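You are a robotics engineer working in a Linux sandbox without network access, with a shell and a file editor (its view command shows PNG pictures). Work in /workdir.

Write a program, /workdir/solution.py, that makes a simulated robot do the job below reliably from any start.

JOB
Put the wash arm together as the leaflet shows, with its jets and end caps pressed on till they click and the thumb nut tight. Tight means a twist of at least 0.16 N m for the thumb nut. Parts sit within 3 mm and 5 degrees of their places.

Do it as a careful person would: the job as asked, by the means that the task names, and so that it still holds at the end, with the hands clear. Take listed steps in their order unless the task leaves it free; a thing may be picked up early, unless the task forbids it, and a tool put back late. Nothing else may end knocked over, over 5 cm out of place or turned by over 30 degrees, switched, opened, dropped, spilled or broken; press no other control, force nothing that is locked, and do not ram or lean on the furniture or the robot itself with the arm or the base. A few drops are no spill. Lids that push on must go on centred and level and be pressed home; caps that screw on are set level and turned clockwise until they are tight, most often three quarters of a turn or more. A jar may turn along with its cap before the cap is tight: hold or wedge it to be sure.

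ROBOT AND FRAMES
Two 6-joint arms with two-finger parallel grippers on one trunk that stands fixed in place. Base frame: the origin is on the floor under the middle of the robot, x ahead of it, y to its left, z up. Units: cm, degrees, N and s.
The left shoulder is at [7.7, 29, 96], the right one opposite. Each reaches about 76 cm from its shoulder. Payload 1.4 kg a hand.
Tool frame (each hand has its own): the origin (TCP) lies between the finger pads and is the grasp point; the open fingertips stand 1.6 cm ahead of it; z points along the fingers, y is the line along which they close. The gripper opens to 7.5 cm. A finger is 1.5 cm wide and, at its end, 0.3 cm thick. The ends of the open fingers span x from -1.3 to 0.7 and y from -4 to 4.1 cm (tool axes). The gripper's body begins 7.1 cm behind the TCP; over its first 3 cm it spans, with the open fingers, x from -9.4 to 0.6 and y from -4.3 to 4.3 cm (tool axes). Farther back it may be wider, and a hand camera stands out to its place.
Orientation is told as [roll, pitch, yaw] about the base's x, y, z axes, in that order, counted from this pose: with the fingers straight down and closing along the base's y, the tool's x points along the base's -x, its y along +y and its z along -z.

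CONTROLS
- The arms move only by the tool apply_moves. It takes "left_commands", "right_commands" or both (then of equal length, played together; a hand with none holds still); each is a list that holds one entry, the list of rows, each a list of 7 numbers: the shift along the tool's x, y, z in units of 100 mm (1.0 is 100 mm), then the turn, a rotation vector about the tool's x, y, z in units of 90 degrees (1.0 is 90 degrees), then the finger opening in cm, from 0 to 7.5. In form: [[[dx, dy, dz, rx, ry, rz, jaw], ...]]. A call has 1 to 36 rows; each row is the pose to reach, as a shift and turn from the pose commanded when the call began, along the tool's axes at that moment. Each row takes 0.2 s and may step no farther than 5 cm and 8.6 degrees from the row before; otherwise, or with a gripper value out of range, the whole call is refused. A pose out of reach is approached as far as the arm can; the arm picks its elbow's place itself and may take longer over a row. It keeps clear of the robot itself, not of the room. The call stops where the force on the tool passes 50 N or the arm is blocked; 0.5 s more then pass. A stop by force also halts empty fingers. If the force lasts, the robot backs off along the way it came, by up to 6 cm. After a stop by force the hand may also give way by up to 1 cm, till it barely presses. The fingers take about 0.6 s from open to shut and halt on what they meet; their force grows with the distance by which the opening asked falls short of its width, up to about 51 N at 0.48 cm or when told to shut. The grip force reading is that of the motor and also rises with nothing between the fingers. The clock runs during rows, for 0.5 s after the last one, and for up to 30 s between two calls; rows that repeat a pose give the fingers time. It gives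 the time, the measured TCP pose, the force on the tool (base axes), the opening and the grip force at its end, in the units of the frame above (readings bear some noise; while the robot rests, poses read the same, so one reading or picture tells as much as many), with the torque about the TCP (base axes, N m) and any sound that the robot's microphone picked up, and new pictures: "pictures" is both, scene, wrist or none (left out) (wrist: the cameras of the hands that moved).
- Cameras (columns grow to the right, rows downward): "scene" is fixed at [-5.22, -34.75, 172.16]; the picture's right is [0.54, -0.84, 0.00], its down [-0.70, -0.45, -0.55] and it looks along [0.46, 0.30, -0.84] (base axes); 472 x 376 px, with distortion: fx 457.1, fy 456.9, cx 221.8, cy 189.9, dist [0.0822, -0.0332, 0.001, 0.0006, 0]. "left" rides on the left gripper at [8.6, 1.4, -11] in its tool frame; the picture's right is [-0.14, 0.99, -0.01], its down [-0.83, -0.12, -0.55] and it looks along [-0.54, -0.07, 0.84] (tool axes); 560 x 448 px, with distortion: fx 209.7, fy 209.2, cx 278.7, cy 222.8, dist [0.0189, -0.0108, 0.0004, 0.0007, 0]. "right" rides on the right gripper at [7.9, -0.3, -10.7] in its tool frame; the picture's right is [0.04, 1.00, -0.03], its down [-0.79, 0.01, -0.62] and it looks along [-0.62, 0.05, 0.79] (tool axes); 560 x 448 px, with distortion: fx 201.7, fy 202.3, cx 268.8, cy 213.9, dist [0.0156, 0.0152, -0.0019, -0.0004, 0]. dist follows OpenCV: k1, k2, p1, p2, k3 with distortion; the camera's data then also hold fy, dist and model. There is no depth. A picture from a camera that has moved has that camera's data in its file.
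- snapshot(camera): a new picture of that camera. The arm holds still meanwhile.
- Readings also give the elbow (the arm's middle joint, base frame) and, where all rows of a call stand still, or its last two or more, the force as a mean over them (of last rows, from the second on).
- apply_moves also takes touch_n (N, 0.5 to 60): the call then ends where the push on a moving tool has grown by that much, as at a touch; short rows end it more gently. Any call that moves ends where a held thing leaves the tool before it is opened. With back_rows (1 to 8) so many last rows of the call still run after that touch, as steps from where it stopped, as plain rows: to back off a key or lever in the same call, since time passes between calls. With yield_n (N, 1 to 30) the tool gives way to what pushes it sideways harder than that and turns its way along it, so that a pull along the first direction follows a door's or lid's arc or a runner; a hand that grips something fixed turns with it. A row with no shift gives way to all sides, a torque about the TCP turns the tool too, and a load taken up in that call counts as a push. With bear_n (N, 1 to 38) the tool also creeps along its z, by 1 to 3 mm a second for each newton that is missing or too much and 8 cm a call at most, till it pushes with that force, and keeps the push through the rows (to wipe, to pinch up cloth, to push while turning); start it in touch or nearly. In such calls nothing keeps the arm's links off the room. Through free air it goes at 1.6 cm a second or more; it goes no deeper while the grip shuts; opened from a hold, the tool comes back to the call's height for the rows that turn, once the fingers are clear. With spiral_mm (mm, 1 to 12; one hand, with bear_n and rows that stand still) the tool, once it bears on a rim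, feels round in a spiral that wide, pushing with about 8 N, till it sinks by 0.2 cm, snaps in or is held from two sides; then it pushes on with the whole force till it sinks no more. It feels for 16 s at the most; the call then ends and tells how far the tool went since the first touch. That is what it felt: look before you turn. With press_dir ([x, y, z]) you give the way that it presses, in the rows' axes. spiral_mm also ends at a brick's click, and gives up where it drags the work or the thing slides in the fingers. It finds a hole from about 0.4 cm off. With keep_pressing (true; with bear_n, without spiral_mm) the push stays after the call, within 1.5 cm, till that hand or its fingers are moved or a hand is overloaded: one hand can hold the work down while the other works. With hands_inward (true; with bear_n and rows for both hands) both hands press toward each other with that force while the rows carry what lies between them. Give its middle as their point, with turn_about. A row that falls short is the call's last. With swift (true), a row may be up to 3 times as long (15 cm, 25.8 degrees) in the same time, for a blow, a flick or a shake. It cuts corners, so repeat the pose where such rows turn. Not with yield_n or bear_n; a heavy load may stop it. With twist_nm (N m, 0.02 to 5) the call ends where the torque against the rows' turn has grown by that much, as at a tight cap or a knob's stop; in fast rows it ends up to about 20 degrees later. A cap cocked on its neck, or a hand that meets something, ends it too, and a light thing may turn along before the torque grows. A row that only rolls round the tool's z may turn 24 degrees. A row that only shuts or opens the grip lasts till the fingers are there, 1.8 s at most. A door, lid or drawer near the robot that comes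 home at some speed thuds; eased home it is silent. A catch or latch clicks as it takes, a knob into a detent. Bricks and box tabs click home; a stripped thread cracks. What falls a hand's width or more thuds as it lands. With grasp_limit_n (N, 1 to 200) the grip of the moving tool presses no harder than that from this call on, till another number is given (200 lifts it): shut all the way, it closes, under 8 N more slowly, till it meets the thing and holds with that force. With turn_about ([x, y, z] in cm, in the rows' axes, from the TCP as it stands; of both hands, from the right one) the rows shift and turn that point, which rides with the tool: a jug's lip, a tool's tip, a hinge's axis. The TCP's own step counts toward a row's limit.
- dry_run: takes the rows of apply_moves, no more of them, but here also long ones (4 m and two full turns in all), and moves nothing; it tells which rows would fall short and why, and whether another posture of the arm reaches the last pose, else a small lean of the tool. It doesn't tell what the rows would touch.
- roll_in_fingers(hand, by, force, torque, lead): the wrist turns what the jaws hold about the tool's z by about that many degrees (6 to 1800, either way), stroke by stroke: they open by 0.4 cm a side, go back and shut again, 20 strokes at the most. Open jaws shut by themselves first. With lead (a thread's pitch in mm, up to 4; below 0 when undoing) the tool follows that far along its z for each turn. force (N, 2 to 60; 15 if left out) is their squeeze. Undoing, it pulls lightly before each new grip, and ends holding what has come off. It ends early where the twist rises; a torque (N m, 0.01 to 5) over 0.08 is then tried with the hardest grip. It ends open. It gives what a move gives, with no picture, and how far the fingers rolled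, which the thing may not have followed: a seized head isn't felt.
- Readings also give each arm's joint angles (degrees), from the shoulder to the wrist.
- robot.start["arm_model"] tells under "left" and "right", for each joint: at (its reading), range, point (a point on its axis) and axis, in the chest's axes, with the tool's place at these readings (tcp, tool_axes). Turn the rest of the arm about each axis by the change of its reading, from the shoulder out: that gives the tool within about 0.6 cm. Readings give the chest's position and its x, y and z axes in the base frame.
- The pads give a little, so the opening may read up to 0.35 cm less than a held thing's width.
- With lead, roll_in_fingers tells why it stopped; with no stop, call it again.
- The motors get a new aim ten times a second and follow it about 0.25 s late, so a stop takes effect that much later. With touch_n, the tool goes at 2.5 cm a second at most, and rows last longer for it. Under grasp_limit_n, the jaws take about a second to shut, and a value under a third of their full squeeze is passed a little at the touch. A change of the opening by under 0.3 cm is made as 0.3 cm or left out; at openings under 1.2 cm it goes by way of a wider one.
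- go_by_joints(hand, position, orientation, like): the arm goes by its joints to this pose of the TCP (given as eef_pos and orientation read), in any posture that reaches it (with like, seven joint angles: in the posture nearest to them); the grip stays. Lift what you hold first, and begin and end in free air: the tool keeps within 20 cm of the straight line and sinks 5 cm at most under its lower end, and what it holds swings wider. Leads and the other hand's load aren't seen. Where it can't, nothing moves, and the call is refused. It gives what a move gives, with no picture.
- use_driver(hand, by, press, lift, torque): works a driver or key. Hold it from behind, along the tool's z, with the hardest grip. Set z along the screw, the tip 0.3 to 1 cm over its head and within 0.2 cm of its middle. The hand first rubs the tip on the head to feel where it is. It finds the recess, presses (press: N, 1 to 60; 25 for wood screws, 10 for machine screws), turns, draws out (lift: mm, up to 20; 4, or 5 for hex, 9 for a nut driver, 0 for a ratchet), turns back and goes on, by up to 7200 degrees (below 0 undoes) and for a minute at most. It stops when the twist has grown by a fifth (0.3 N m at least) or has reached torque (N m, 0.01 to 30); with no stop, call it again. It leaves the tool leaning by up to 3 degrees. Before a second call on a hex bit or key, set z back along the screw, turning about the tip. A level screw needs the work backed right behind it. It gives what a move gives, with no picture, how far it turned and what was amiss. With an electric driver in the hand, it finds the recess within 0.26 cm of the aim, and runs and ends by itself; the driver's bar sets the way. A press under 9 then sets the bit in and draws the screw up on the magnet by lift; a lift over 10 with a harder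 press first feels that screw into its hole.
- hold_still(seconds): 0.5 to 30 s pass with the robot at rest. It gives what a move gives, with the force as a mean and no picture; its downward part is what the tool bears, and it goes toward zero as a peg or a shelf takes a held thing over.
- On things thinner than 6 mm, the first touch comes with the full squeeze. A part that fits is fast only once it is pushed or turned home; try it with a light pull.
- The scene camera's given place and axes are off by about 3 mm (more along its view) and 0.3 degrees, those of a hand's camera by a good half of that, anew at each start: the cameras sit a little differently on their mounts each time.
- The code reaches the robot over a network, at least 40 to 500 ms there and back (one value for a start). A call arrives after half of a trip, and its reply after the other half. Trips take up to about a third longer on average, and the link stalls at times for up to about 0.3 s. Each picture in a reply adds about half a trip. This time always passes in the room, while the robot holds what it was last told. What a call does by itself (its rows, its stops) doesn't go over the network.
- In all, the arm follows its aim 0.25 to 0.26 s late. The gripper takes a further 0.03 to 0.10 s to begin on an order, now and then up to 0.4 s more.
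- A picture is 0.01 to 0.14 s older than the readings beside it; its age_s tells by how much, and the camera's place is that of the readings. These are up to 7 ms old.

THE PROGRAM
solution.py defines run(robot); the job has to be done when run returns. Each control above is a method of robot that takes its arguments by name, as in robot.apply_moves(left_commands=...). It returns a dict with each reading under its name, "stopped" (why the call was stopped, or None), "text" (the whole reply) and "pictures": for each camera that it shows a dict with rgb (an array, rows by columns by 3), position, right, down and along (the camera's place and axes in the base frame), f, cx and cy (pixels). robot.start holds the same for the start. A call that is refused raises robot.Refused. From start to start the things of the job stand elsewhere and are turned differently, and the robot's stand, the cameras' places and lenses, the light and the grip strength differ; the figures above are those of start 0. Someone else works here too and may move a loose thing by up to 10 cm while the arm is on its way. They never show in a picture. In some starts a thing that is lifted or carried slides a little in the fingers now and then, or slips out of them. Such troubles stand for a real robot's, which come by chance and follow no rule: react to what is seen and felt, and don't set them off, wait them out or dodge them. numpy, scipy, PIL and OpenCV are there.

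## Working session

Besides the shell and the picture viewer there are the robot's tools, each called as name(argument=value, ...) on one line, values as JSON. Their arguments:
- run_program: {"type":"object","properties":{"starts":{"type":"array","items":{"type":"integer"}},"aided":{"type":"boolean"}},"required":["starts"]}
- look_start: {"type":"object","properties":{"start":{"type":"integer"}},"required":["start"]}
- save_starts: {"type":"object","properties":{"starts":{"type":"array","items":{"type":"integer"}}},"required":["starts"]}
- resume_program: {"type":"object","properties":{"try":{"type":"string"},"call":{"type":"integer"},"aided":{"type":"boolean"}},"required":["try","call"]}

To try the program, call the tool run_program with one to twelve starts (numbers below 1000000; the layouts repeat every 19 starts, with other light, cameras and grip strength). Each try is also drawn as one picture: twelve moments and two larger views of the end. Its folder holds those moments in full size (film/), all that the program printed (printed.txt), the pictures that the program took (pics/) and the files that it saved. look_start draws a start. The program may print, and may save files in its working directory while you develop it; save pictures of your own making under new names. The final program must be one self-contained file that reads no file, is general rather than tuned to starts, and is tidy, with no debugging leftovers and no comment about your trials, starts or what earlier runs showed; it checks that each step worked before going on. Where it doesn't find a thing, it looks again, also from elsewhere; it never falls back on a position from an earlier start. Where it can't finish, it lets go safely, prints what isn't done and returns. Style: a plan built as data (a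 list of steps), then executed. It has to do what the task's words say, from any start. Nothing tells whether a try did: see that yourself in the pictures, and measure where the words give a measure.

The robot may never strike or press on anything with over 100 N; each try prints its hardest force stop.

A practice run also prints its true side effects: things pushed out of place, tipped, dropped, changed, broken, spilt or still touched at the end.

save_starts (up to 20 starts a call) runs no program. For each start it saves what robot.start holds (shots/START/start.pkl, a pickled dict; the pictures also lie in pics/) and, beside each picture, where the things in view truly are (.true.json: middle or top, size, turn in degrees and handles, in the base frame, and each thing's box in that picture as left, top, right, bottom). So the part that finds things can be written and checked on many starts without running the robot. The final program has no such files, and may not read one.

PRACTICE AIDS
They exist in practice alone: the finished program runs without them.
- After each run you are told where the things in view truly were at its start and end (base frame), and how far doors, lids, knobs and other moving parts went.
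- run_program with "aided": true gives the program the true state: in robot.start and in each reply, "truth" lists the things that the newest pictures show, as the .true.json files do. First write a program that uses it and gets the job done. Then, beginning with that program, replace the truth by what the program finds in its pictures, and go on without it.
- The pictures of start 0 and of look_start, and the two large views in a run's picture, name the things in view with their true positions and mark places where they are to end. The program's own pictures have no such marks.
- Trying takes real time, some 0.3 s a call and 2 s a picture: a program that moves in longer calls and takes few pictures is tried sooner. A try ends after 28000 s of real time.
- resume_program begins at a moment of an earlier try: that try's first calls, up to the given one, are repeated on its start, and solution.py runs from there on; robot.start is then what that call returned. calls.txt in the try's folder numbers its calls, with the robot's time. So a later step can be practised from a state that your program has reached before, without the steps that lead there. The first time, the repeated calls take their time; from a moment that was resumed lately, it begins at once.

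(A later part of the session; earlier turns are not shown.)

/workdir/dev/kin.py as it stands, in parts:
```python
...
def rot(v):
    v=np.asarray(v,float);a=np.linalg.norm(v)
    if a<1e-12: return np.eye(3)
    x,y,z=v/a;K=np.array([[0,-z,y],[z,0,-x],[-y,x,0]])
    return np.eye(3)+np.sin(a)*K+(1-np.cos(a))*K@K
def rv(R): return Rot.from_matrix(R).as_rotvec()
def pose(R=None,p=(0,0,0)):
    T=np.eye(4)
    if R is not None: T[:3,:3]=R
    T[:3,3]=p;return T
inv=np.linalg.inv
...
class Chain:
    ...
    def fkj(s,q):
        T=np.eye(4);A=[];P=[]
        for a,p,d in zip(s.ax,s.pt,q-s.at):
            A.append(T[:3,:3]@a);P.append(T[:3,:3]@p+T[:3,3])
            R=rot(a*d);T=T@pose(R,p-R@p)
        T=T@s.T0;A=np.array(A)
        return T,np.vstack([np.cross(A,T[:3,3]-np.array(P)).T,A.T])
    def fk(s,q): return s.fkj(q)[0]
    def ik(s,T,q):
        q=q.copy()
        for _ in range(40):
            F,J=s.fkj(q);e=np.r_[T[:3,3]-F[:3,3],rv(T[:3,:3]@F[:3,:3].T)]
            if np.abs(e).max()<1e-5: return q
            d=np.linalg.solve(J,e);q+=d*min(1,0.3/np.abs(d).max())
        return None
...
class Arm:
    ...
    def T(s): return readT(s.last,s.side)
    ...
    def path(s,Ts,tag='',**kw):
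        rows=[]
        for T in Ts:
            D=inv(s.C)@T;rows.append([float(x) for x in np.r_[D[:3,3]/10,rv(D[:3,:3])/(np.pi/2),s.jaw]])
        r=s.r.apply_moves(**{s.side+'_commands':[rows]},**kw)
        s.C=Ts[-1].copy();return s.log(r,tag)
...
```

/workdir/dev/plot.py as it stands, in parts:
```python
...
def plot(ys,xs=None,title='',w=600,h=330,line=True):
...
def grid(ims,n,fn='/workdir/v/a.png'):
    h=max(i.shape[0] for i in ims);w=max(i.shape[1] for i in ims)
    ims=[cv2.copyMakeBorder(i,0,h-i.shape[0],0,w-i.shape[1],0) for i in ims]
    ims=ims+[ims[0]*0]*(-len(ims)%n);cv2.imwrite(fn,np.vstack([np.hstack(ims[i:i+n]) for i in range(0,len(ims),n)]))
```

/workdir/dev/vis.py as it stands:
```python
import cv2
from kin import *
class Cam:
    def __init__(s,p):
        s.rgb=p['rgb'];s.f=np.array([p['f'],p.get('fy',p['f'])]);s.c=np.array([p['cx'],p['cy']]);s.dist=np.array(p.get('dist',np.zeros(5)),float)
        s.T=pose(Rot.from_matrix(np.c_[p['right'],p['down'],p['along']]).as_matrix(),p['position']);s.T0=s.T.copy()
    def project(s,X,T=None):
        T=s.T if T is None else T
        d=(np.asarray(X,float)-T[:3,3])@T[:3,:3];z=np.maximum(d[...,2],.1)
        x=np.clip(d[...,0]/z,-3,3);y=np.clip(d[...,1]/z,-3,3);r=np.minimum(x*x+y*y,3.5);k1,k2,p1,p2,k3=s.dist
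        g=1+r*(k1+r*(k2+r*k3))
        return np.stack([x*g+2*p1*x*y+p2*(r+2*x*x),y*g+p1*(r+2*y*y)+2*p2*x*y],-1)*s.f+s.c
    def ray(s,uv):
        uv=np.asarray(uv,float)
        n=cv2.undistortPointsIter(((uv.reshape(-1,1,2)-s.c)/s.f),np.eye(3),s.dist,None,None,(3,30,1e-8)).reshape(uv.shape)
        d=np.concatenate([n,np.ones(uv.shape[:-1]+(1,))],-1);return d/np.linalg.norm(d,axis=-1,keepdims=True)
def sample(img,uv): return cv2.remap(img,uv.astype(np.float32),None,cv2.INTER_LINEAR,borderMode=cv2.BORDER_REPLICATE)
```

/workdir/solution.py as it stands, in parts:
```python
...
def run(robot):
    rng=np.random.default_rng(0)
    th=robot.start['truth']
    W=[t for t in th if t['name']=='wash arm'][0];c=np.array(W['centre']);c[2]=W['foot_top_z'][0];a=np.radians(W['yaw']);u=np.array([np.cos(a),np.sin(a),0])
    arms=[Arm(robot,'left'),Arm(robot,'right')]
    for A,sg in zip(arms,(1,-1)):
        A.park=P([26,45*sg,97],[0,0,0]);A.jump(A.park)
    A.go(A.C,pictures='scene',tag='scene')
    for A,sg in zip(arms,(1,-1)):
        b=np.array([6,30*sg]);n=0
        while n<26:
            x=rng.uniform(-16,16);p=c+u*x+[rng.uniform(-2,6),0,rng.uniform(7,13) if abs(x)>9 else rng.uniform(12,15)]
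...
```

```bash
cd /workdir && cat > dev/a3.py <<'EOF'
import sys,glob;sys.path.insert(0,'/workdir/dev')
from vis import *
from plot import *
from scipy.optimize import least_squares
ims=[]
for f in sorted(glob.glob('runs/005*/sfm.pkl')):
    st,V=pickle.load(open(f,'rb'));ch={s:Chain(st,s) for s in('left','right')}
    S=[l for l in V if l['n']>60]
    # linear model: e = J*(off + a*feat) + global sim + mount
    A=[];E=[]
    for l in S:
        c=ch[l['side']];T,J=c.fkj(l['q']);C=T@l['M'];p=C[:3,3]
        J=J.copy();J[:3]+=np.cross(J[3:].T,p-T[:3,3]).T;l['J']=J
        e=np.r_[l['cam'].T[:3,3]-p,rv(l['cam'].T[:3,:3]@C[:3,:3].T)]
        G=np.zeros((6,7));G[:3,:3]=np.eye(3);G[3:,3:6]=np.eye(3);G[:3,3:6]=np.cross(np.eye(3),p-[45,0,90]).T;G[:3,6]=p-[45,0,90]
        Mo=np.kron(np.eye(2),T[:3,:3]);qm=np.mean([m['q'] for m in S if m['side']==l['side']],0)
        B=np.c_[J,J*(l['q']-qm),Mo];Z=B*0
        A.append(np.c_[G,B,Z] if l['side']=='left' else np.c_[G,Z,B]);E.append(e)
    A=np.array(A);E=np.array(E);w=1/np.r_[[.06]*3,[.002]*3]
    for lin in (1e-6,.03):
        pr=1/np.r_[[5]*3,[.1]*4,np.tile(np.r_[[.03]*6,[lin]*6,[.17]*3,[.003]*3],2)]
        x=np.linalg.lstsq(np.vstack([(A*w[:,None]).reshape(-1,43),np.diag(pr)]),np.r_[(E*w).ravel(),np.zeros(43)],rcond=None)[0]
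        R=E-A@x;print(f[5:16],'scale',x[6].round(4),'rms',R.std(0)*[1,1,1,57,57,57])
        for o in (7,25): print('   off',np.degrees(x[o:o+6]).round(2),'lin',x[o+6:o+12],'mount',x[o+12:o+15].round(2),np.degrees(x[o+15:o+18]).round(2))
        if lin<.01:
          for side in ch:
            D=np.degrees([np.linalg.lstsq(np.vstack([l['J']*w[:,None],np.eye(6)/.01]),np.r_[r*w,np.zeros(6)],rcond=None)[0] for l,r in zip(S,R) if l['side']==side])
            ims.append(plot(list(D.T+np.arange(6)[:,None]*.6),title=f[5:16]+side,w=500,h=400))
grid(ims,3)
EOF
python3 dev/a3.py
```

```text
005_start11 scale 0.018 rms [0.155 0.119 0.157 0.128 0.204 0.251]
   off [-0.65  0.43 -0.14 -1.71 -0.05  1.63] lin [ 0.  0. -0.  0. -0.  0.] mount [0.46 0.09 0.52] [ 0.3   0.03 -0.02]
   off [ 1.26 -0.32  2.83 -7.34  0.45  0.19] lin [-0.  0. -0.  0. -0. -0.] mount [ 0.14  0.12 -0.2 ] [-0.11  0.07 -0.03]
005_start11 scale 0.0223 rms [0.131 0.114 0.084 0.1   0.153 0.25 ]
   off [-0.31 -0.62  1.47 -2.11 -0.01  1.94] lin [-0.    -0.008 -0.015 -0.011 -0.02   0.002] mount [0.21 0.12 0.14] [ 0.21 -0.18 -0.04]
   off [ 1.43 -2.09  2.93 -5.61  0.45  0.34] lin [ 0.002  0.046  0.004 -0.016 -0.007  0.001] mount [0.2  0.12 0.52] [-0.03 -0.02 -0.03]
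005_start14 scale 0.0085 rms [0.039 0.086 0.056 0.068 0.081 0.135]
   off [-0.19  0.86  0.28  1.24  1.1   1.65] lin [-0.  0. -0. -0. -0. -0.] mount [ 0.11  0.09 -0.  ] [-0.13 -0.23 -0.04]
   off [ 1.2   0.66  0.02 -0.16  2.05  1.11] lin [-0.  0. -0.  0. -0. -0.] mount [-0.12 -0.21 -0.11] [-0.01  0.16  0.06]
005_start14 scale 0.0113 rms [0.039 0.084 0.049 0.067 0.064 0.123]
   off [-0.16  0.53  0.45  1.41  1.09  1.71] lin [-0.003 -0.    -0.007 -0.011 -0.003 -0.003] mount [0.13 0.11 0.06] [-0.18 -0.2  -0.04]
   off [ 1.35  0.55 -0.08  0.17  2.02  1.22] lin [-0.003  0.009  0.004  0.002 -0.006  0.   ] mount [-0.14 -0.21 -0.04] [0.03 0.05 0.06]
005_start7/ scale -0.028 rms [0.181 0.175 0.082 0.102 0.141 0.168]
   off [-0.09  4.67 -6.51  9.21 -0.95 -2.06] lin [-0.  0. -0.  0. -0. -0.] mount [ 0.04  0.24 -0.11] [-0.02  0.21 -0.03]
   off [-1.06  1.66 -0.84  3.09 -0.92  0.41] lin [-0.  0. -0.  0. -0. -0.] mount [ 0.08  0.   -0.35] [-0.05  0.3  -0.  ]
005_start7/ scale -0.0247 rms [0.188 0.165 0.075 0.1   0.111 0.169]
   off [ 0.06  4.4  -5.66  8.87 -0.85 -1.95] lin [-0.005 -0.006 -0.009  0.001 -0.018  0.   ] mount [-0.11  0.25 -0.31] [-0.09 -0.07 -0.04]
   off [-0.98  1.22 -0.82  3.6  -0.94  0.48] lin [-0.001  0.01   0.002 -0.002 -0.01  -0.   ] mount [ 0.1   0.   -0.15] [-0.03  0.15 -0.  ]
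```

View /workdir/v/a.png

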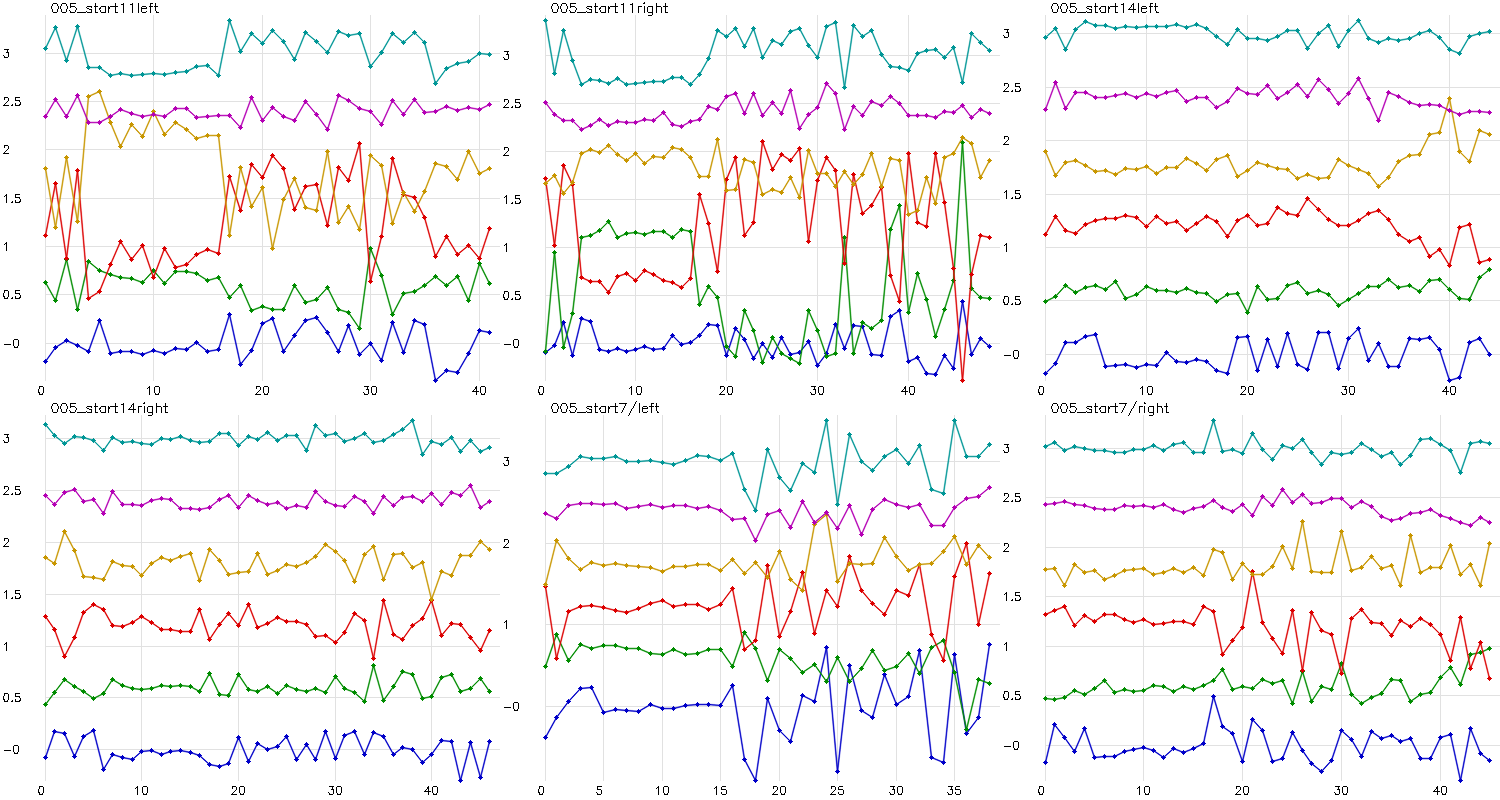

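```bash
cd /workdir && cat > dev/a3.py <<'EOF'
import sys,glob;sys.path.insert(0,'/workdir/dev')
from vis import *
from scipy.optimize import least_squares
for f in sorted(glob.glob('runs/005*/sfm.pkl')):
    st,V=pickle.load(open(f,'rb'));ch={s:Chain(st,s) for s in('left','right')}
    S=[l for l in V if l['n']>60 and 'back' not in l['tag']]
    qm={s:np.mean([m['q'] for m in S if m['side']==s],0) for s in ch}
    def res(x):
        out=[];G=rot(x[3:6])
        for l in S:
            y=x[7:31] if l['side']=='left' else x[31:];c=ch[l['side']]
            B=pose(None,c.pt[0])@pose(rot(y[21:24]),y[18:21])@pose(None,-c.pt[0])
            C=B@c.fk(l['q']+y[:6]+y[6:12]*(l['q']-qm[l['side']]))@pose(rot(y[15:18]),y[12:15])@l['M']
            T=l['cam'].T;p=G@(T[:3,3]-[45,0,90])*(1+x[6])+[45,0,90]+x[:3]
            out.append(np.r_[p-C[:3,3],rv(G@T[:3,:3]@C[:3,:3].T)])
        return np.array(out)
    w=1/np.r_[[.06]*3,[.002]*3];e=1e-5
    for name,(lin,mr,bt,br) in dict(off=(e,.003,e,e),tool=(e,.1,e,e),base=(e,.003,.5,.02),toollin=(.02,.1,e,e)).items():
        pr=np.r_[[5]*3,[.1]*4,np.tile(np.r_[[.04]*6,[lin]*6,[.2]*3,[mr]*3,[bt]*3,[br]*3],2)];fr=pr>e
        def ex(z):
            x=np.zeros(len(pr));x[fr]=z*pr[fr];return x
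        o=least_squares(lambda z:np.r_[(res(ex(z))*w).ravel(),z],np.zeros(fr.sum()),max_nfev=12,method='trf');x=ex(o.x)
        print(f[5:16],name,'cost',round(o.cost),'scale',x[6].round(4),'rms',res(x).std(0)*[1,1,1,57,57,57])
        if name in('off','tool'):
          for y in (x[7:31],x[31:]): print('   off',np.degrees(y[:6]).round(2),'mount',y[12:15].round(2),np.degrees(y[15:18]).round(2))
EOF
python3 dev/a3.py
```

```text
005_start11 off cost 754 scale -0.0188 rms [0.138 0.127 0.131 0.109 0.151 0.246]
   off [-0.71  0.51 -0.6  -1.64 -0.53  1.47] mount [0.32 0.01 0.2 ] [ 0.    0.06 -0.01]
   off [ 1.06 -0.54  2.42 -6.76  0.72  0.14] mount [ 0.05  0.17 -0.46] [-0.11  0.01 -0.01]
005_start11 tool cost 754 scale -0.0188 rms [0.138 0.127 0.131 0.109 0.151 0.246]
   off [-0.71  0.51 -0.59 -1.65 -0.53  0.66] mount [ 0.32 -0.05  0.19] [ 0.    0.06 -0.82]
   off [ 1.06 -0.54  2.42 -6.76  0.73  0.99] mount [ 0.06  0.11 -0.46] [-0.12  0.02 -0.86]
005_start11 base cost 661 scale -0.0161 rms [0.127 0.116 0.108 0.116 0.155 0.25 ]
005_start11 toollin cost 521 scale -0.0242 rms [0.118 0.112 0.072 0.087 0.12  0.244]
005_start14 off cost 213 scale -0.0084 rms [0.041 0.089 0.059 0.072 0.093 0.136]
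   off [-0.16  0.82  0.3   1.29  1.03  1.68] mount [0.06 0.15 0.09] [-0.1  -0.22 -0.02]
   off [ 1.23  0.75  0.02 -0.2   2.11  1.16] mount [-0.1  -0.22 -0.07] [-0.02  0.18  0.02]
005_start14 tool cost 210 scale -0.0084 rms [0.041 0.089 0.059 0.072 0.094 0.136]
   off [-0.16  0.83  0.3   1.31  1.02  0.02] mount [0.06 0.02 0.09] [-0.12 -0.24 -1.68]
   off [ 1.24  0.74  0.02 -0.21  2.11 -0.64] mount [-0.09 -0.09 -0.07] [-0.03  0.2   1.82]
005_start14 base cost 200 scale -0.0074 rms [0.041 0.088 0.056 0.058 0.09  0.134]
005_start14 toollin cost 182 scale -0.0109 rms [0.041 0.085 0.05  0.072 0.069 0.132]
005_start7/ off cost 1038 scale 0.0281 rms [0.218 0.207 0.087 0.111 0.164 0.198]
   off [-0.11  4.5  -6.73  9.66 -0.89 -2.19] mount [0.12 0.25 0.12] [ 0.05  0.18 -0.  ]
   off [-0.95  1.62 -0.79  3.21 -0.84  0.43] mount [ 0.12  0.01 -0.32] [-0.08  0.27  0.  ]
005_start7/ tool cost 1036 scale 0.0282 rms [0.218 0.208 0.087 0.11  0.163 0.198]
   off [-0.12  4.49 -6.74  9.64 -0.88 -2.34] mount [0.12 0.23 0.12] [ 0.05  0.2  -0.14]
   off [-0.95  1.6  -0.78  3.17 -0.83  0.26] mount [ 0.13  0.02 -0.32] [-0.09  0.31  0.18]
005_start7/ base cost 983 scale 0.0312 rms [0.227 0.186 0.087 0.088 0.161 0.197]
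005_start7/ toollin cost 998 scale 0.0267 rms [0.223 0.199 0.084 0.107 0.136 0.199]
```

```bash
cd /workdir && cat > dev/a3.py <<'EOF'
import sys,glob;sys.path.insert(0,'/workdir/dev')
from vis import *
from scipy.optimize import least_squares
for f in sorted(glob.glob('runs/005*/sfm.pkl')):
    st,V=pickle.load(open(f,'rb'));ch={s:Chain(st,s) for s in('left','right')}
    S=[l for l in V if l['n']>60 and 'back' not in l['tag']]
    for l in S: l['F'],l['J']=ch[l['side']].fkj(l['q'])
    def res(x):
        out=[];G=rot(x[3:6])
        for l in S:
            y=x[7:31] if l['side']=='left' else x[31:];c=ch[l['side']]
            B=pose(None,c.pt[0])@pose(rot(y[21:24]),y[18:21])@pose(None,-c.pt[0])
            F=c.fk(l['q']+y[:6])
            if split: F[:3,3]=l['F'][:3,3]+l['J'][:3]@y[6:12]
            C=B@F@pose(rot(y[15:18]),y[12:15])@l['M']
            T=l['cam'].T;p=G@(T[:3,3]-[45,0,90])*(1+x[6])+[45,0,90]+x[:3]
            out.append(np.r_[p-C[:3,3],rv(G@T[:3,:3]@C[:3,:3].T)])
        return np.array(out)
    w=1/np.r_[[.06]*3,[.002]*3];e=1e-5
    for name,(lin,mt,bt,br) in dict(split=(.02,.2,e,e),tool=(e,3,e,e),base=(e,.2,3,e),both=(e,3,3,.05)).items():
        split=name=='split'
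        pr=np.r_[[5]*3,[.1]*4,np.tile(np.r_[[.04]*6,[lin]*6,[mt]*3,[.003]*3,[bt]*3,[br]*3],2)];fr=pr>e
        def ex(z):
            x=np.zeros(len(pr));x[fr]=z*pr[fr];return x
        o=least_squares(lambda z:np.r_[(res(ex(z))*w).ravel(),z],np.zeros(fr.sum()),max_nfev=12,method='trf');x=ex(o.x)
        print(f[5:16],name,'cost',round(o.cost),'scale',x[6].round(4),'rms',res(x).std(0)*[1,1,1,57,57,57])
        if name in('split','both'):
          for y in (x[7:31],x[31:]): print('   off',np.degrees(y[:12]).round(2),'mount',y[12:15].round(2),'base',y[18:21].round(2),np.degrees(y[21:]).round(2))
EOF
python3 dev/a3.py
```

```text
005_start11 split cost 718 scale -0.0248 rms [0.137 0.116 0.123 0.104 0.152 0.246]
   off [-0.86 -0.61 -0.61 -0.61 -0.5   1.54 -0.28  0.83 -0.49 -0.44  0.15  0.18] mount [ 0.14 -0.08  0.22] base [0. 0. 0.] [0. 0. 0.]
   off [ 1.05 -1.66 -1.66 -1.66  0.69 -0.1   1.54 -0.07  2.   -5.54  0.66 -0.45] mount [-0.04  0.21 -0.4 ] base [0. 0. 0.] [0. 0. 0.]
005_start11 tool cost 749 scale -0.0189 rms [0.139 0.128 0.129 0.109 0.151 0.247]
005_start11 base cost 665 scale -0.0162 rms [0.126 0.114 0.113 0.115 0.157 0.249]
005_start11 both cost 657 scale -0.016 rms [0.127 0.115 0.108 0.116 0.157 0.249]
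   off [ 0.12  0.32 -0.1  -1.97 -0.52  1.8   0.    0.    0.    0.    0.    0.  ] mount [ 0.14  0.07 -0.27] base [ 0.35  0.28 -0.62] [ 0.19  0.16 -0.19]
   off [ 0.34  0.19  2.82 -7.74  0.97  0.52  0.    0.    0.    0.    0.    0.  ] mount [0.25 0.15 0.17] base [-0.46 -0.39  0.92] [0.46 0.19 0.52]
005_start14 split cost 212 scale -0.0099 rms [0.04  0.087 0.057 0.072 0.094 0.136]
   off [-0.15  0.79  0.79  0.79  1.01  1.75 -0.16  1.08  0.15  1.72  0.92  0.15] mount [0.   0.03 0.02] base [0. 0. 0.] [0. 0. 0.]
   off [ 1.41  0.2   0.2   0.2   2.11  1.3   1.45  0.83 -0.02  0.03  2.51 -0.3 ] mount [-0.11 -0.1  -0.06] base [0. 0. 0.] [0. 0. 0.]
005_start14 tool cost 212 scale -0.0084 rms [0.041 0.089 0.059 0.072 0.094 0.136]
005_start14 base cost 208 scale -0.0075 rms [0.041 0.088 0.057 0.072 0.093 0.136]
005_start14 both cost 198 scale -0.0074 rms [0.041 0.088 0.056 0.058 0.09  0.134]
   off [0.21 1.31 0.42 0.91 1.06 1.84 0.   0.   0.   0.   0.   0.  ] mount [0.1  0.16 0.21] base [0.35 0.13 0.23] [-0.14 -0.37 -0.32]
   off [ 0.33  0.69  0.16 -0.43  2.25  1.26  0.    0.    0.    0.    0.    0.  ] mount [-0.13 -0.23 -0.14] base [-0.22 -0.16 -0.05] [0.08 0.06 0.51]
005_start7/ split cost 925 scale 0.0291 rms [0.196 0.164 0.097 0.106 0.164 0.199]
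   off [ 0.15  2.43  2.43  2.43 -1.01 -1.51  2.15  4.93 -6.66 11.19  6.96  0.2 ] mount [-0.11  0.34 -0.29] base [0. 0. 0.] [0. 0. 0.]
   off [-0.59  1.33  1.33  1.33 -0.79  0.37 -0.05  1.73 -0.67  3.45  0.13 -0.41] mount [ 0.05  0.08 -0.3 ] base [0. 0. 0.] [0. 0. 0.]
005_start7/ tool cost 1035 scale 0.0281 rms [0.218 0.207 0.087 0.111 0.163 0.198]
005_start7/ base cost 998 scale 0.0311 rms [0.228 0.186 0.086 0.115 0.161 0.198]
005_start7/ both cost 980 scale 0.0312 rms [0.228 0.186 0.086 0.088 0.161 0.196]
   off [ 0.13  4.27 -5.95  8.58 -0.75 -1.57  0.    0.    0.    0.    0.    0.  ] mount [0.09 0.27 0.09] base [0.04 0.42 0.08] [-0.11 -0.28 -0.2 ]
   off [-0.16  1.84 -0.37  2.71 -0.85  0.73  0.    0.    0.    0.    0.    0.  ] mount [ 0.1  -0.06 -0.22] base [ 0.15 -0.45 -0.02] [-0.08 -1.01 -0.25]
```

```bash
cd /workdir && cat > dev/a4.py <<'EOF'
import sys,glob;sys.path.insert(0,'/workdir/dev')
from vis import *
from plot import *
from scipy.optimize import least_squares
ims=[]
for f in sorted(glob.glob('runs/005*/sfm.pkl')):
  st,V=pickle.load(open(f,'rb'))
  for side in ('left','right'):
    c=Chain(st,side)
    S=[l for l in V if l['n']>60 and l['side']==side]
    def model(x,l): return c.fk(l['q']+x[7:13])@pose(rot(x[16:19]),x[13:16])@l['M']
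    def res(x):
        out=[];G=rot(x[3:6])
        for l in S:
            C=model(x,l);T=l['cam'].T;p=G@(T[:3,3]-[45,0,90])*(1+x[6])+[45,0,90]+x[:3]
            out.append(np.r_[p-C[:3,3],rv(G@T[:3,:3]@C[:3,:3].T)])
        return np.array(out)
    w=1/np.r_[[.06]*3,[.002]*3]
    pr=np.r_[[1]*3,[.03]*4,[.08]*6,[.2]*3,[.003]*3]
    o=least_squares(lambda z:np.r_[(res(z*pr)*w).ravel(),z],np.zeros(19),max_nfev=12);x=o.x*pr
    R=res(x)
    # residual in arm-plane axes
    E=[]
    for l,r in zip(S,R):
        J=c.fkj(l['q'])[1];t=J[3:,1];B=np.array([np.cross(t,[0,0,1]),t,[0,0,1]]);E.append(np.r_[B@r[:3],np.degrees(B@r[3:])])
    E=np.array(E);Q=np.degrees([l['q'] for l in S])
    print(f[5:16],side,x[6].round(3),np.degrees(x[7:13]).round(1),np.degrees(x[3:6]).round(1),'rad,tan,z | rot',E.std(0))
    ims.append(plot([E[:,1]],[E[:,5]],title=f[5:16]+side+' tangential vs yaw res',line=False,w=500,h=300))
grid(ims,3)
EOF
python3 dev/a4.py
```

```text
005_start11 left -0.015 [ 0.3 -0.1  0.  -1.6 -0.2  1.8] [ 0.3 -2.4  0.1] rad,tan,z | rot [0.041 0.126 0.103 0.057 0.191 0.182]
005_start11 right -0.017 [ 0.6  0.2  3.3 -8.1  0.7  0.4] [ 0.3 -2.2 -0. ] rad,tan,z | rot [0.169 0.124 0.155 0.093 0.254 0.309]
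005_start14 left -0.006 [0.1 1.3 0.3 0.9 1.1 1.8] [-0.2  1.1  0.6] rad,tan,z | rot [0.03  0.097 0.059 0.061 0.075 0.134]
005_start14 right -0.009 [ 0.5  0.7  0.1 -0.3  2.2  1.3] [-0.4  0.8 -0.1] rad,tan,z | rot [0.031 0.078 0.045 0.054 0.079 0.13 ]
005_start7/ left 0.036 [-0.3  4.6 -6.2  8.4 -0.6 -1.7] [0.8 4.5 0.1] rad,tan,z | rot [0.141 0.311 0.092 0.049 0.189 0.202]
005_start7/ right 0.027 [-0.9  1.9 -0.5  2.9 -0.9  0.7] [ 0.8  5.4 -1. ] rad,tan,z | rot [0.062 0.108 0.06  0.062 0.109 0.144]
```

View /workdir/v/a.png

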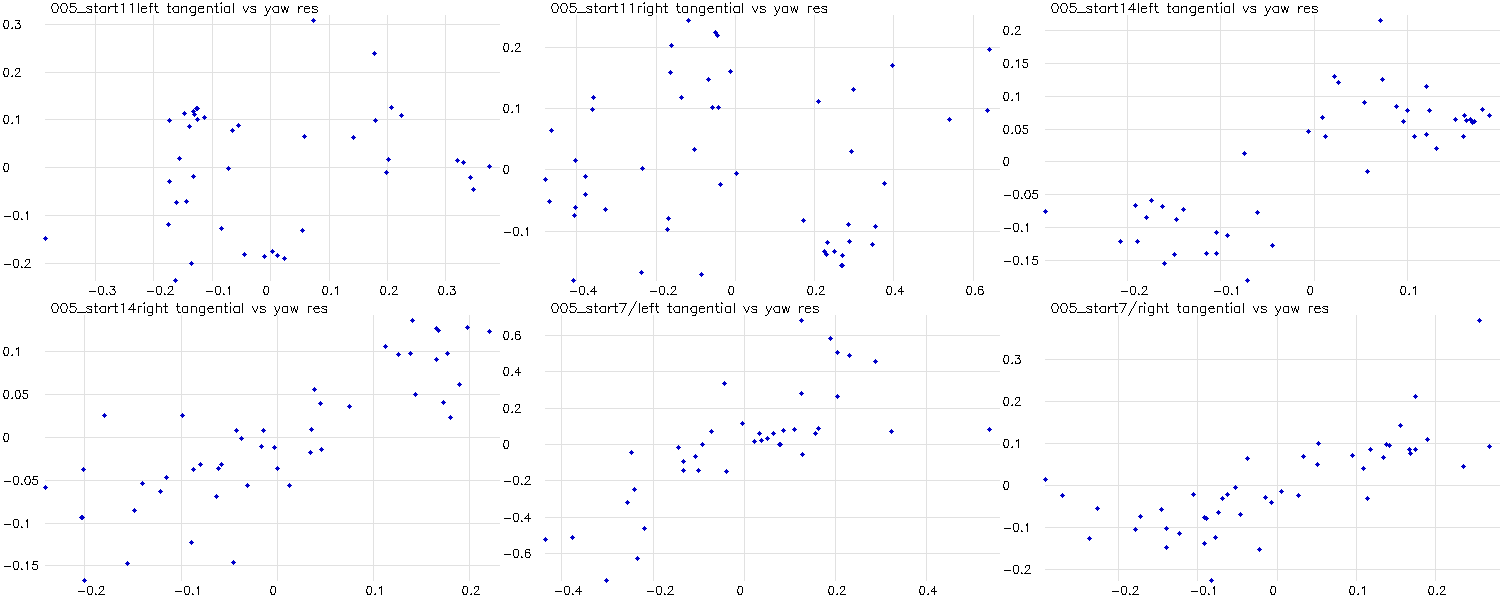

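```bash
cd /workdir
cat >> dev/vis.py <<'EOF'
SH={'wash jet':([(.75,0),(.8,.05),(.8,1.2),(.5,1.7)],.15),'wide jet':([(.75,0),(.8,.05),(.8,1.2),(.5,1.7)],.27),
'end cap':([(1.1,0),(1.15,.05),(1.15,1.4),(1.05,1.5)],0),'bearing sleeve':([(1.15,0),(1.2,.05),(1.2,1.95),(1.15,2)],.65),
'thrust ring':([(1.2,0),(1.25,.05),(1.25,1.05),(1.2,1.1)],.65),'thumb nut':([(1.45,.6),(1.5,.65),(1.5,1.5),(1.4,1.6)],.42)}
ANG=np.linspace(0,2*np.pi,48,endpoint=False);CIRC=np.c_[np.cos(ANG),np.sin(ANG),0*ANG]
def resample(uv,n):
    h=cv2.convexHull(uv.astype(np.float32))[:,0].astype(float);h=np.vstack([h,h[:1]])
    t=np.r_[0,np.cumsum(np.linalg.norm(np.diff(h,axis=0),axis=1))];k=np.linspace(0,t[-1],n,endpoint=False)
    p=np.c_[np.interp(k,t,h[:,0]),np.interp(k,t,h[:,1])];d=np.roll(p,-1,0)-np.roll(p,1,0);d/=np.linalg.norm(d,axis=1)[:,None]+1e-9
    return p,np.c_[d[:,1],-d[:,0]]
def outline(cam,prof,foot,s,n=48): return resample(cam.project(np.vstack([foot+s*(CIRC*r+[0,0,z]) for r,z in prof])),n)
def chan(cam,kind):
    a=cam.rgb.astype(np.float32);g=a.reshape(-1,3)[::7];g=g[(g.min(1)>70)&(g.max(1)<245)];w=np.median(g/g.mean(1,keepdims=True),0);a=a/w
    v={'wash jet':[-.7,-.3,1],'wide jet':[1,-.5,-.5],'thrust ring':[0,1,-1],'thumb nut':[.5,.5,-1]}.get(kind,[-.33,-.33,-.33])
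    return (a@np.float32(v)).astype(np.float32)
def edge(img,p,n,reach):
    t=np.arange(-reach-1,reach+1.01,.25);pr=sample(img,p[:,None]+n[:,None]*t[None,:,None]);g=pr[:,:-6]-pr[:,6:];t=t[3:-3]
    k=(g*np.exp(-.5*(t/reach)**2)).argmax(1);top=g[np.arange(len(k)),k]
    w=np.maximum(g-.6*top[:,None],0)*(np.abs(t-t[k][:,None])<1.6)+1e-9
    return (w*t).sum(1)/w.sum(1),np.maximum(top,0)
def lock(img,p,n,c,R):
    g=np.arange(-R,R+.1,1. if R>4 else .5);D=np.stack(np.meshgrid(g,g),-1).reshape(-1,1,2)
    d=sample(img,p+D-n)-sample(img,p+D+n);sc=(np.sign(d)*np.sqrt(np.abs(d))).mean(1);k=(sc*(1-.2*(D[:,0]**2).sum(1)/R**2)).argmax()
    x=np.r_[D[k,0],0];J=np.c_[n,np.ones(len(n))]
    for reach in(2,1.5,1.5):
        e,w=edge(img,p+x[:2]+n*x[2],n,reach);w=np.minimum(w/(np.median(w)+1e-6),1)/(1+(e/.5)**2)
        x+=np.linalg.solve(J.T@(J*w[:,None])+.1*np.eye(3),J.T@(w*e))
    return c+x[:2],x[2],sc[k],w.mean()
def tri(Ps,Ds):
    Ps,Ds=np.array(Ps),np.array(Ds);A=np.eye(3)-Ds[:,:,None]*Ds[:,None,:];w=np.ones(len(Ps))
    for it in range(15):
        X=np.linalg.solve((A*w[:,None,None]).sum(0),np.einsum('n,nij,nj->i',w,A,Ps));r=np.linalg.norm(X-Ps,axis=1)
        e=np.linalg.norm(np.einsum('nij,nj->ni',A,X-Ps),axis=1)/r*230;w=1/r**2/(1+(e/max(.5,8*.6**it))**2)
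    return X,e
EOF
cat > dev/a5.py <<'EOF'
import sys,glob;sys.path.insert(0,'/workdir/dev')
from vis import *
from plot import *
ims=[]
for f in sorted(glob.glob('runs/005*/sfm.pkl')):
    st,V=pickle.load(open(f,'rb'));V=[l for l in V if l['n']>60]
    th=st['truth'];W=[t for t in th if t['name']=='wash arm'][0];s=W['size'][0]/35
    pitch={'11':-2.3,'14':1,'7/':5}[f[14:16]]
    G=pose(None,[40,0,95])@pose(rot(np.radians([0,pitch,0])))@pose(None,[-40,0,-95])
    for l in V: l['cam'].T=G@l['cam'].T;l['im']={k:cv2.GaussianBlur(chan(l['cam'],k),(0,0),.6) for k in('wash jet','wide jet','thrust ring','thumb nut','end cap')}
    for R in (16,8,4):
        A=[];B=[]
        for t in th:
            if t['name'] not in V[0]['im']: continue
            c=np.array(t['centre']);prof=SH[t['name']][0];foot=c-[0,0,prof[-1][1]*s/2];Ps=[];Ds=[]
            for l in V:
                cam=l['cam'];uv=cam.project(c)
                if not(20<uv[0]<540 and 20<uv[1]<430): continue
                u,gr,sc,q=lock(l['im'][t['name']],*outline(cam,prof,foot,s),uv,R)
                if sc>2.5 and q>.55: Ps.append(cam.T[:3,3]);Ds.append(cam.T[:3,:3]@cam.ray(u))
            if len(Ps)<6: continue
            X,e=tri(Ps,Ds)
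            if np.median(e)<1.5: A.append(X);B.append(c)
        A,B=np.array(A),np.array(B);g=np.ones(len(A),bool)
        for it in range(4):
            a,b=A[g].mean(0),B[g].mean(0);Rr=Rot.align_vectors(B[g]-b,A[g]-a)[0].as_matrix();k=np.linalg.norm(B[g]-b)/np.linalg.norm(A[g]-a)
            e=np.linalg.norm((A-a)@Rr.T*k+b-B,axis=1);g=e<2.5*np.median(e)
        for l in V: T=l['cam'].T;l['cam'].T=pose(Rr@T[:3,:3],Rr@(T[:3,3]-a)*k+b)
        print(f[5:16],k,np.degrees(rv(Rr)),e.round(2))
    for l in V: del l['im']
    pickle.dump((st,V),open(f.replace('sfm','anch'),'wb'))
    for side in('left','right'):
        c=Chain(st,side);E=[]
        for l in V:
            if l['side']!=side or 'back' in l['tag']: continue
            F,J=c.fkj(l['q']);t=J[3:,1];B=np.array([np.cross(t,[0,0,1]),t,[0,0,1]]);T=l['cam'].T@inv(l['M'])
            E.append(np.r_[B@(T[:3,3]-F[:3,3]),np.degrees(B@rv(T[:3,:3]@F[:3,:3].T))])
        print(side,np.mean(E,0),np.std(E,0))
EOF
python3 dev/a5.py
```

```text
005_start11 0.9816675650415766 [ 0.444 -0.548  0.44 ] [0.05 0.04 0.06 0.06 0.05 0.07 0.05 0.07 0.01 0.08 0.08 0.06]
005_start11 1.0005478972481054 [-0.016 -0.035 -0.008] [0.07 0.04 0.04 0.05 0.06 0.05 0.07 0.06 0.04 0.09 0.1  0.04]
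005_start11 1.0000701341909357 [-0.002  0.002  0.   ] [0.07 0.04 0.04 0.05 0.06 0.05 0.07 0.06 0.04 0.09 0.1  0.05]
left [-0.17  -0.364  0.227 -0.624 -1.993  1.624] [0.054 0.237 0.083 0.174 0.187 0.166]
right [ 0.354  1.101  0.547 -0.601 -5.331  0.435] [0.285 0.394 0.226 0.155 0.211 0.289]
005_start14 0.9873685685315257 [-0.07  -0.772  0.216] [0.04 0.07 0.04 0.08 0.03 0.06 0.04 0.07 0.05 0.11 0.04 0.04]
005_start14 1.0000097494089244 [-0.005  0.023 -0.003] [0.05 0.07 0.04 0.08 0.02 0.07 0.04 0.08 0.05 0.11 0.04 0.04]
005_start14 1.000003821885745 [ 0.002 -0.008  0.001] [0.05 0.07 0.04 0.08 0.02 0.07 0.04 0.08 0.05 0.11 0.04 0.04]
left [-0.149  0.297 -0.305  1.164  1.62   1.493] [0.053 0.241 0.154 0.288 0.149 0.165]
right [ 0.26  -0.042  0.019 -1.647 -0.018 -1.058] [0.051 0.138 0.06  0.147 0.151 0.206]
005_start7/ 1.0199071126306791 [ 0.506 -1.028 -0.126] [0.09 0.04 0.1  0.07 0.04 0.03 0.07 0.07 0.13 0.16 0.06 0.14]
005_start7/ 1.001556201836995 [-0.011 -0.019 -0.013] [0.08 0.05 0.11 0.07 0.06 0.03 0.07 0.06 0.15 0.06 0.05 0.12]
005_start7/ 0.9999532392332152 [ 0.003 -0.026  0.009] [0.09 0.05 0.11 0.07 0.06 0.03 0.07 0.06 0.14 0.07 0.05 0.13]
left [-1.395  0.709 -0.958 -0.061  6.267 -1.603] [0.589 0.444 0.196 0.164 0.323 0.231]
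right [-0.381 -0.391 -0.406  0.369  3.229 -0.579] [0.218 0.405 0.239 0.389 0.218 0.192]
```

```bash
cd /workdir && cat > dev/a6.py <<'EOF'
import sys,glob;sys.path.insert(0,'/workdir/dev')
from vis import *
from plot import *
ims=[]
for f,side in (('7','left'),('11','right')):
    st,V=pickle.load(open(f'runs/005_start{f}/anch.pkl','rb'))
    c=Chain(st,side);E=[];Q=[]
    for l in V:
        if l['side']!=side or 'back' in l['tag']: continue
        F,J=c.fkj(l['q']);t=J[3:,1];B=np.array([np.cross(t,[0,0,1]),t,[0,0,1]]);T=l['cam'].T@inv(l['M'])
        E.append(np.r_[B@(T[:3,3]-F[:3,3]),np.degrees(B@rv(T[:3,:3]@F[:3,:3].T))]);Q.append(np.degrees(l['q']))
    E=np.array(E);Q=np.array(Q)
    for nm,x in(('q0',Q[:,0]),('pitch',Q[:,1:4].sum(1)),('q4',Q[:,4]),('q5',Q[:,5])):
        ims.append(plot(list(E.T[:3]),[x]*3,f'{f} {side} pos rad(b) tan(g) z(r) vs '+nm,line=False,w=430,h=300))
grid(ims,4)
EOF
python3 dev/a6.py
```

```text
(no output)
```

View /workdir/v/a.png

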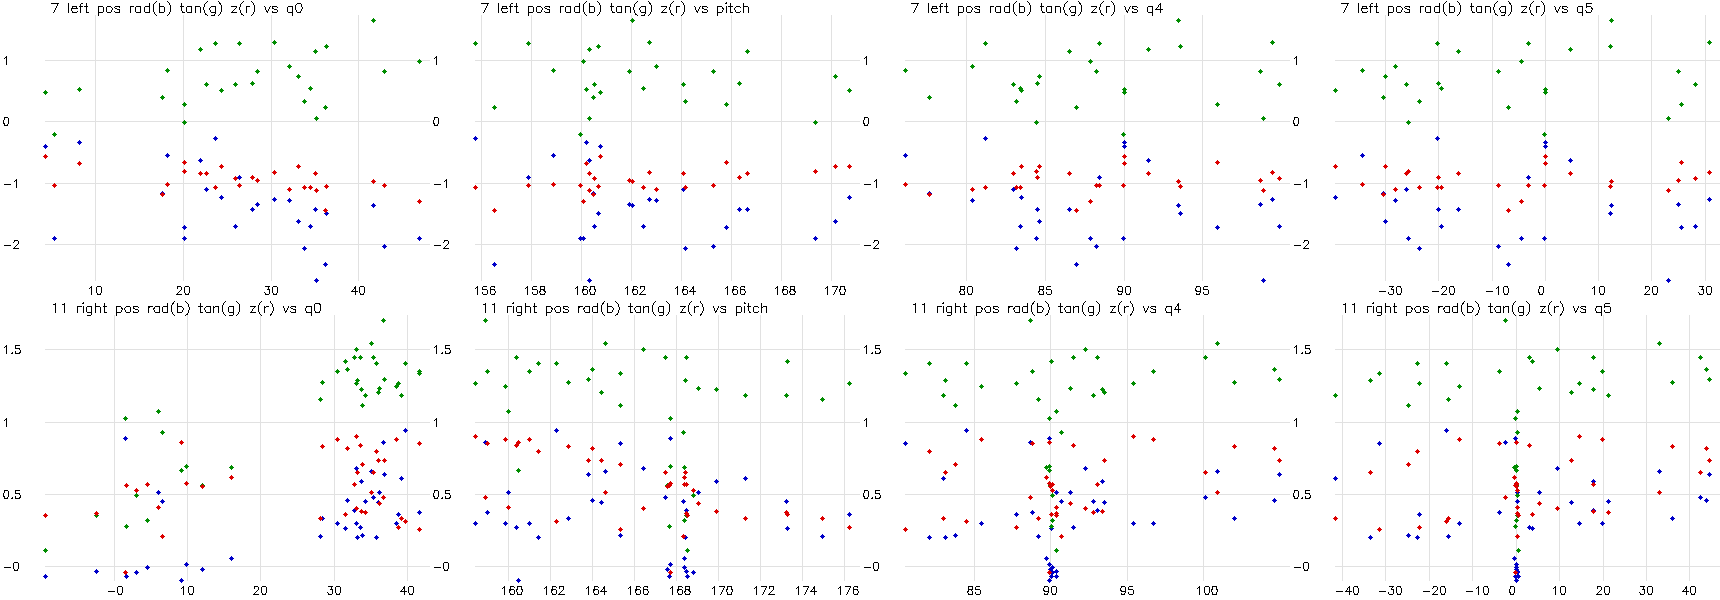

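```bash
cd /workdir && cat > dev/a6.py <<'EOF'
import sys,glob;sys.path.insert(0,'/workdir/dev')
from vis import *
from scipy.optimize import least_squares
for f in('7','11','14'):
  for side in('left','right'):
    st,V=pickle.load(open(f'runs/005_start{f}/anch.pkl','rb'))
    c=Chain(st,side);E=[];Q=[];X=[]
    for l in V:
        if l['side']!=side or 'back' in l['tag']: continue
        F,J=c.fkj(l['q']);t=J[3:,1];B=np.array([np.cross(t,[0,0,1]),t,[0,0,1]]);T=l['cam'].T@inv(l['M'])
        E.append(np.r_[B@(T[:3,3]-F[:3,3]),np.degrees(B@rv(T[:3,:3]@F[:3,:3].T))]);q=np.degrees(l['q'])
        qc=c.ik(l['C'],l['q']);d=np.degrees(l['q']-qc)
        X.append(dict(q0=q[0],q1=q[1],q2=q[2],q3=q[3],q4=q[4],q5=q[5],pit=q[1:4].sum(),x=F[0,3],y=F[1,3],z=F[2,3],r=np.linalg.norm(F[:2,3]-c.pt[0,:2]),t=l['r']['t']/100,q22=q[2]**2/100,**{f'd{j}':np.tanh(d[j]*6) for j in range(6)}))
    E=np.array(E);print(f,side)
    for k in range(6):
        sel=[];out=f'  {["rad","tan","z","Rrad","Rtan","Rz"][k]} {E[:,k].std():.2f}'
        for it in range(3):
            best=None
            for n in X[0]:
                A=np.array([[1]+[x[m] for m in sel+[n]] for x in X]);co=np.linalg.lstsq(A,E[:,k],rcond=None)[0];r=(E[:,k]-A@co).std()
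                if best is None or r<best[0]: best=(r,n,co)
            sel.append(best[1]);out+=f' >{best[1]} {best[0]:.2f}'
        print(out,best[2][1:])
EOF
python3 dev/a6.py
```

```text
7 left
  rad 0.59 >q1 0.22 >x 0.18 >q4 0.14 [-0.063  0.032 -0.017]
  tan 0.44 >x 0.37 >q1 0.34 >q0 0.17 [ 0.055 -0.059  0.052]
  z 0.20 >r 0.14 >pit 0.10 >q5 0.08 [-0.036  0.032  0.003]
  Rrad 0.16 >y 0.12 >q4 0.09 >pit 0.05 [-0.013 -0.013 -0.021]
  Rtan 0.32 >q4 0.22 >q1 0.14 >q22 0.12 [0.035 0.036 0.006]
  Rz 0.23 >q1 0.11 >d0 0.07 >q5 0.06 [-0.023 -0.16  -0.002]
7 right
  rad 0.22 >y 0.10 >q0 0.07 >q1 0.07 [-0.046  0.026 -0.003]
  tan 0.41 >q0 0.16 >d0 0.12 >q2 0.10 [-0.027  0.139 -0.004]
  z 0.24 >r 0.14 >pit 0.10 >q3 0.06 [ 0.013  0.052 -0.015]
  Rrad 0.39 >q0 0.12 >q5 0.06 >r 0.06 [-0.024  0.006  0.006]
  Rtan 0.22 >y 0.13 >q0 0.09 >q5 0.07 [ 0.077 -0.05  -0.004]
  Rz 0.19 >d0 0.14 >pit 0.10 >q3 0.08 [ 0.173 -0.023  0.004]
11 left
  rad 0.05 >d4 0.04 >x 0.03 >pit 0.03 [-0.04  -0.005  0.003]
  tan 0.24 >z 0.15 >d0 0.11 >y 0.07 [-0.013 -0.143  0.013]
  z 0.08 >q3 0.05 >d1 0.05 >x 0.04 [-0.005 -0.028  0.004]
  Rrad 0.17 >q3 0.13 >q4 0.09 >r 0.07 [ 0.014 -0.016 -0.017]
  Rtan 0.19 >q5 0.14 >q1 0.12 >q3 0.11 [-0.007  0.013 -0.006]
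  Rz 0.17 >d0 0.09 >d4 0.07 >pit 0.05 [-0.169  0.079  0.012]
11 right
  rad 0.29 >q2 0.17 >q22 0.14 >q5 0.12 [-0.041  0.019  0.004]
  tan 0.39 >y 0.19 >d0 0.13 >x 0.11 [0.033 0.136 0.015]
  z 0.23 >pit 0.18 >q1 0.13 >r 0.08 [-0.003 -0.043  0.068]
  Rrad 0.15 >y 0.08 >d4 0.06 >x 0.05 [-0.012 -0.065 -0.005]
  Rtan 0.21 >q1 0.13 >q22 0.11 >z 0.09 [0.067 0.018 0.055]
  Rz 0.29 >q1 0.23 >d0 0.17 >q22 0.16 [0.035 0.154 0.006]
14 left
  rad 0.05 >y 0.04 >d1 0.03 >d0 0.03 [ 0.003 -0.013  0.016]
  tan 0.24 >q0 0.12 >d0 0.05 >q22 0.03 [ 0.016 -0.14   0.001]
  z 0.15 >y 0.09 >r 0.07 >pit 0.06 [ 0.01  -0.013  0.009]
  Rrad 0.29 >q3 0.19 >x 0.10 >q5 0.08 [ 0.017 -0.044  0.003]
  Rtan 0.15 >q4 0.09 >r 0.07 >d1 0.06 [-0.02   0.015  0.041]
  Rz 0.16 >pit 0.12 >d0 0.07 >d5 0.05 [-0.018 -0.152  0.06 ]
14 right
  rad 0.05 >q5 0.04 >q4 0.04 >x 0.03 [-0.005  0.01  -0.002]
  tan 0.14 >d0 0.10 >x 0.08 >q5 0.06 [ 0.153  0.016 -0.003]
  z 0.06 >z 0.05 >q3 0.05 >d1 0.04 [ 0.013 -0.003 -0.025]
  Rrad 0.15 >d4 0.11 >pit 0.09 >y 0.04 [-0.086 -0.028 -0.01 ]
  Rtan 0.15 >q4 0.08 >q1 0.07 >d1 0.06 [-0.023  0.005  0.045]
  Rz 0.21 >d0 0.14 >pit 0.10 >y 0.09 [0.197 0.032 0.006]
```

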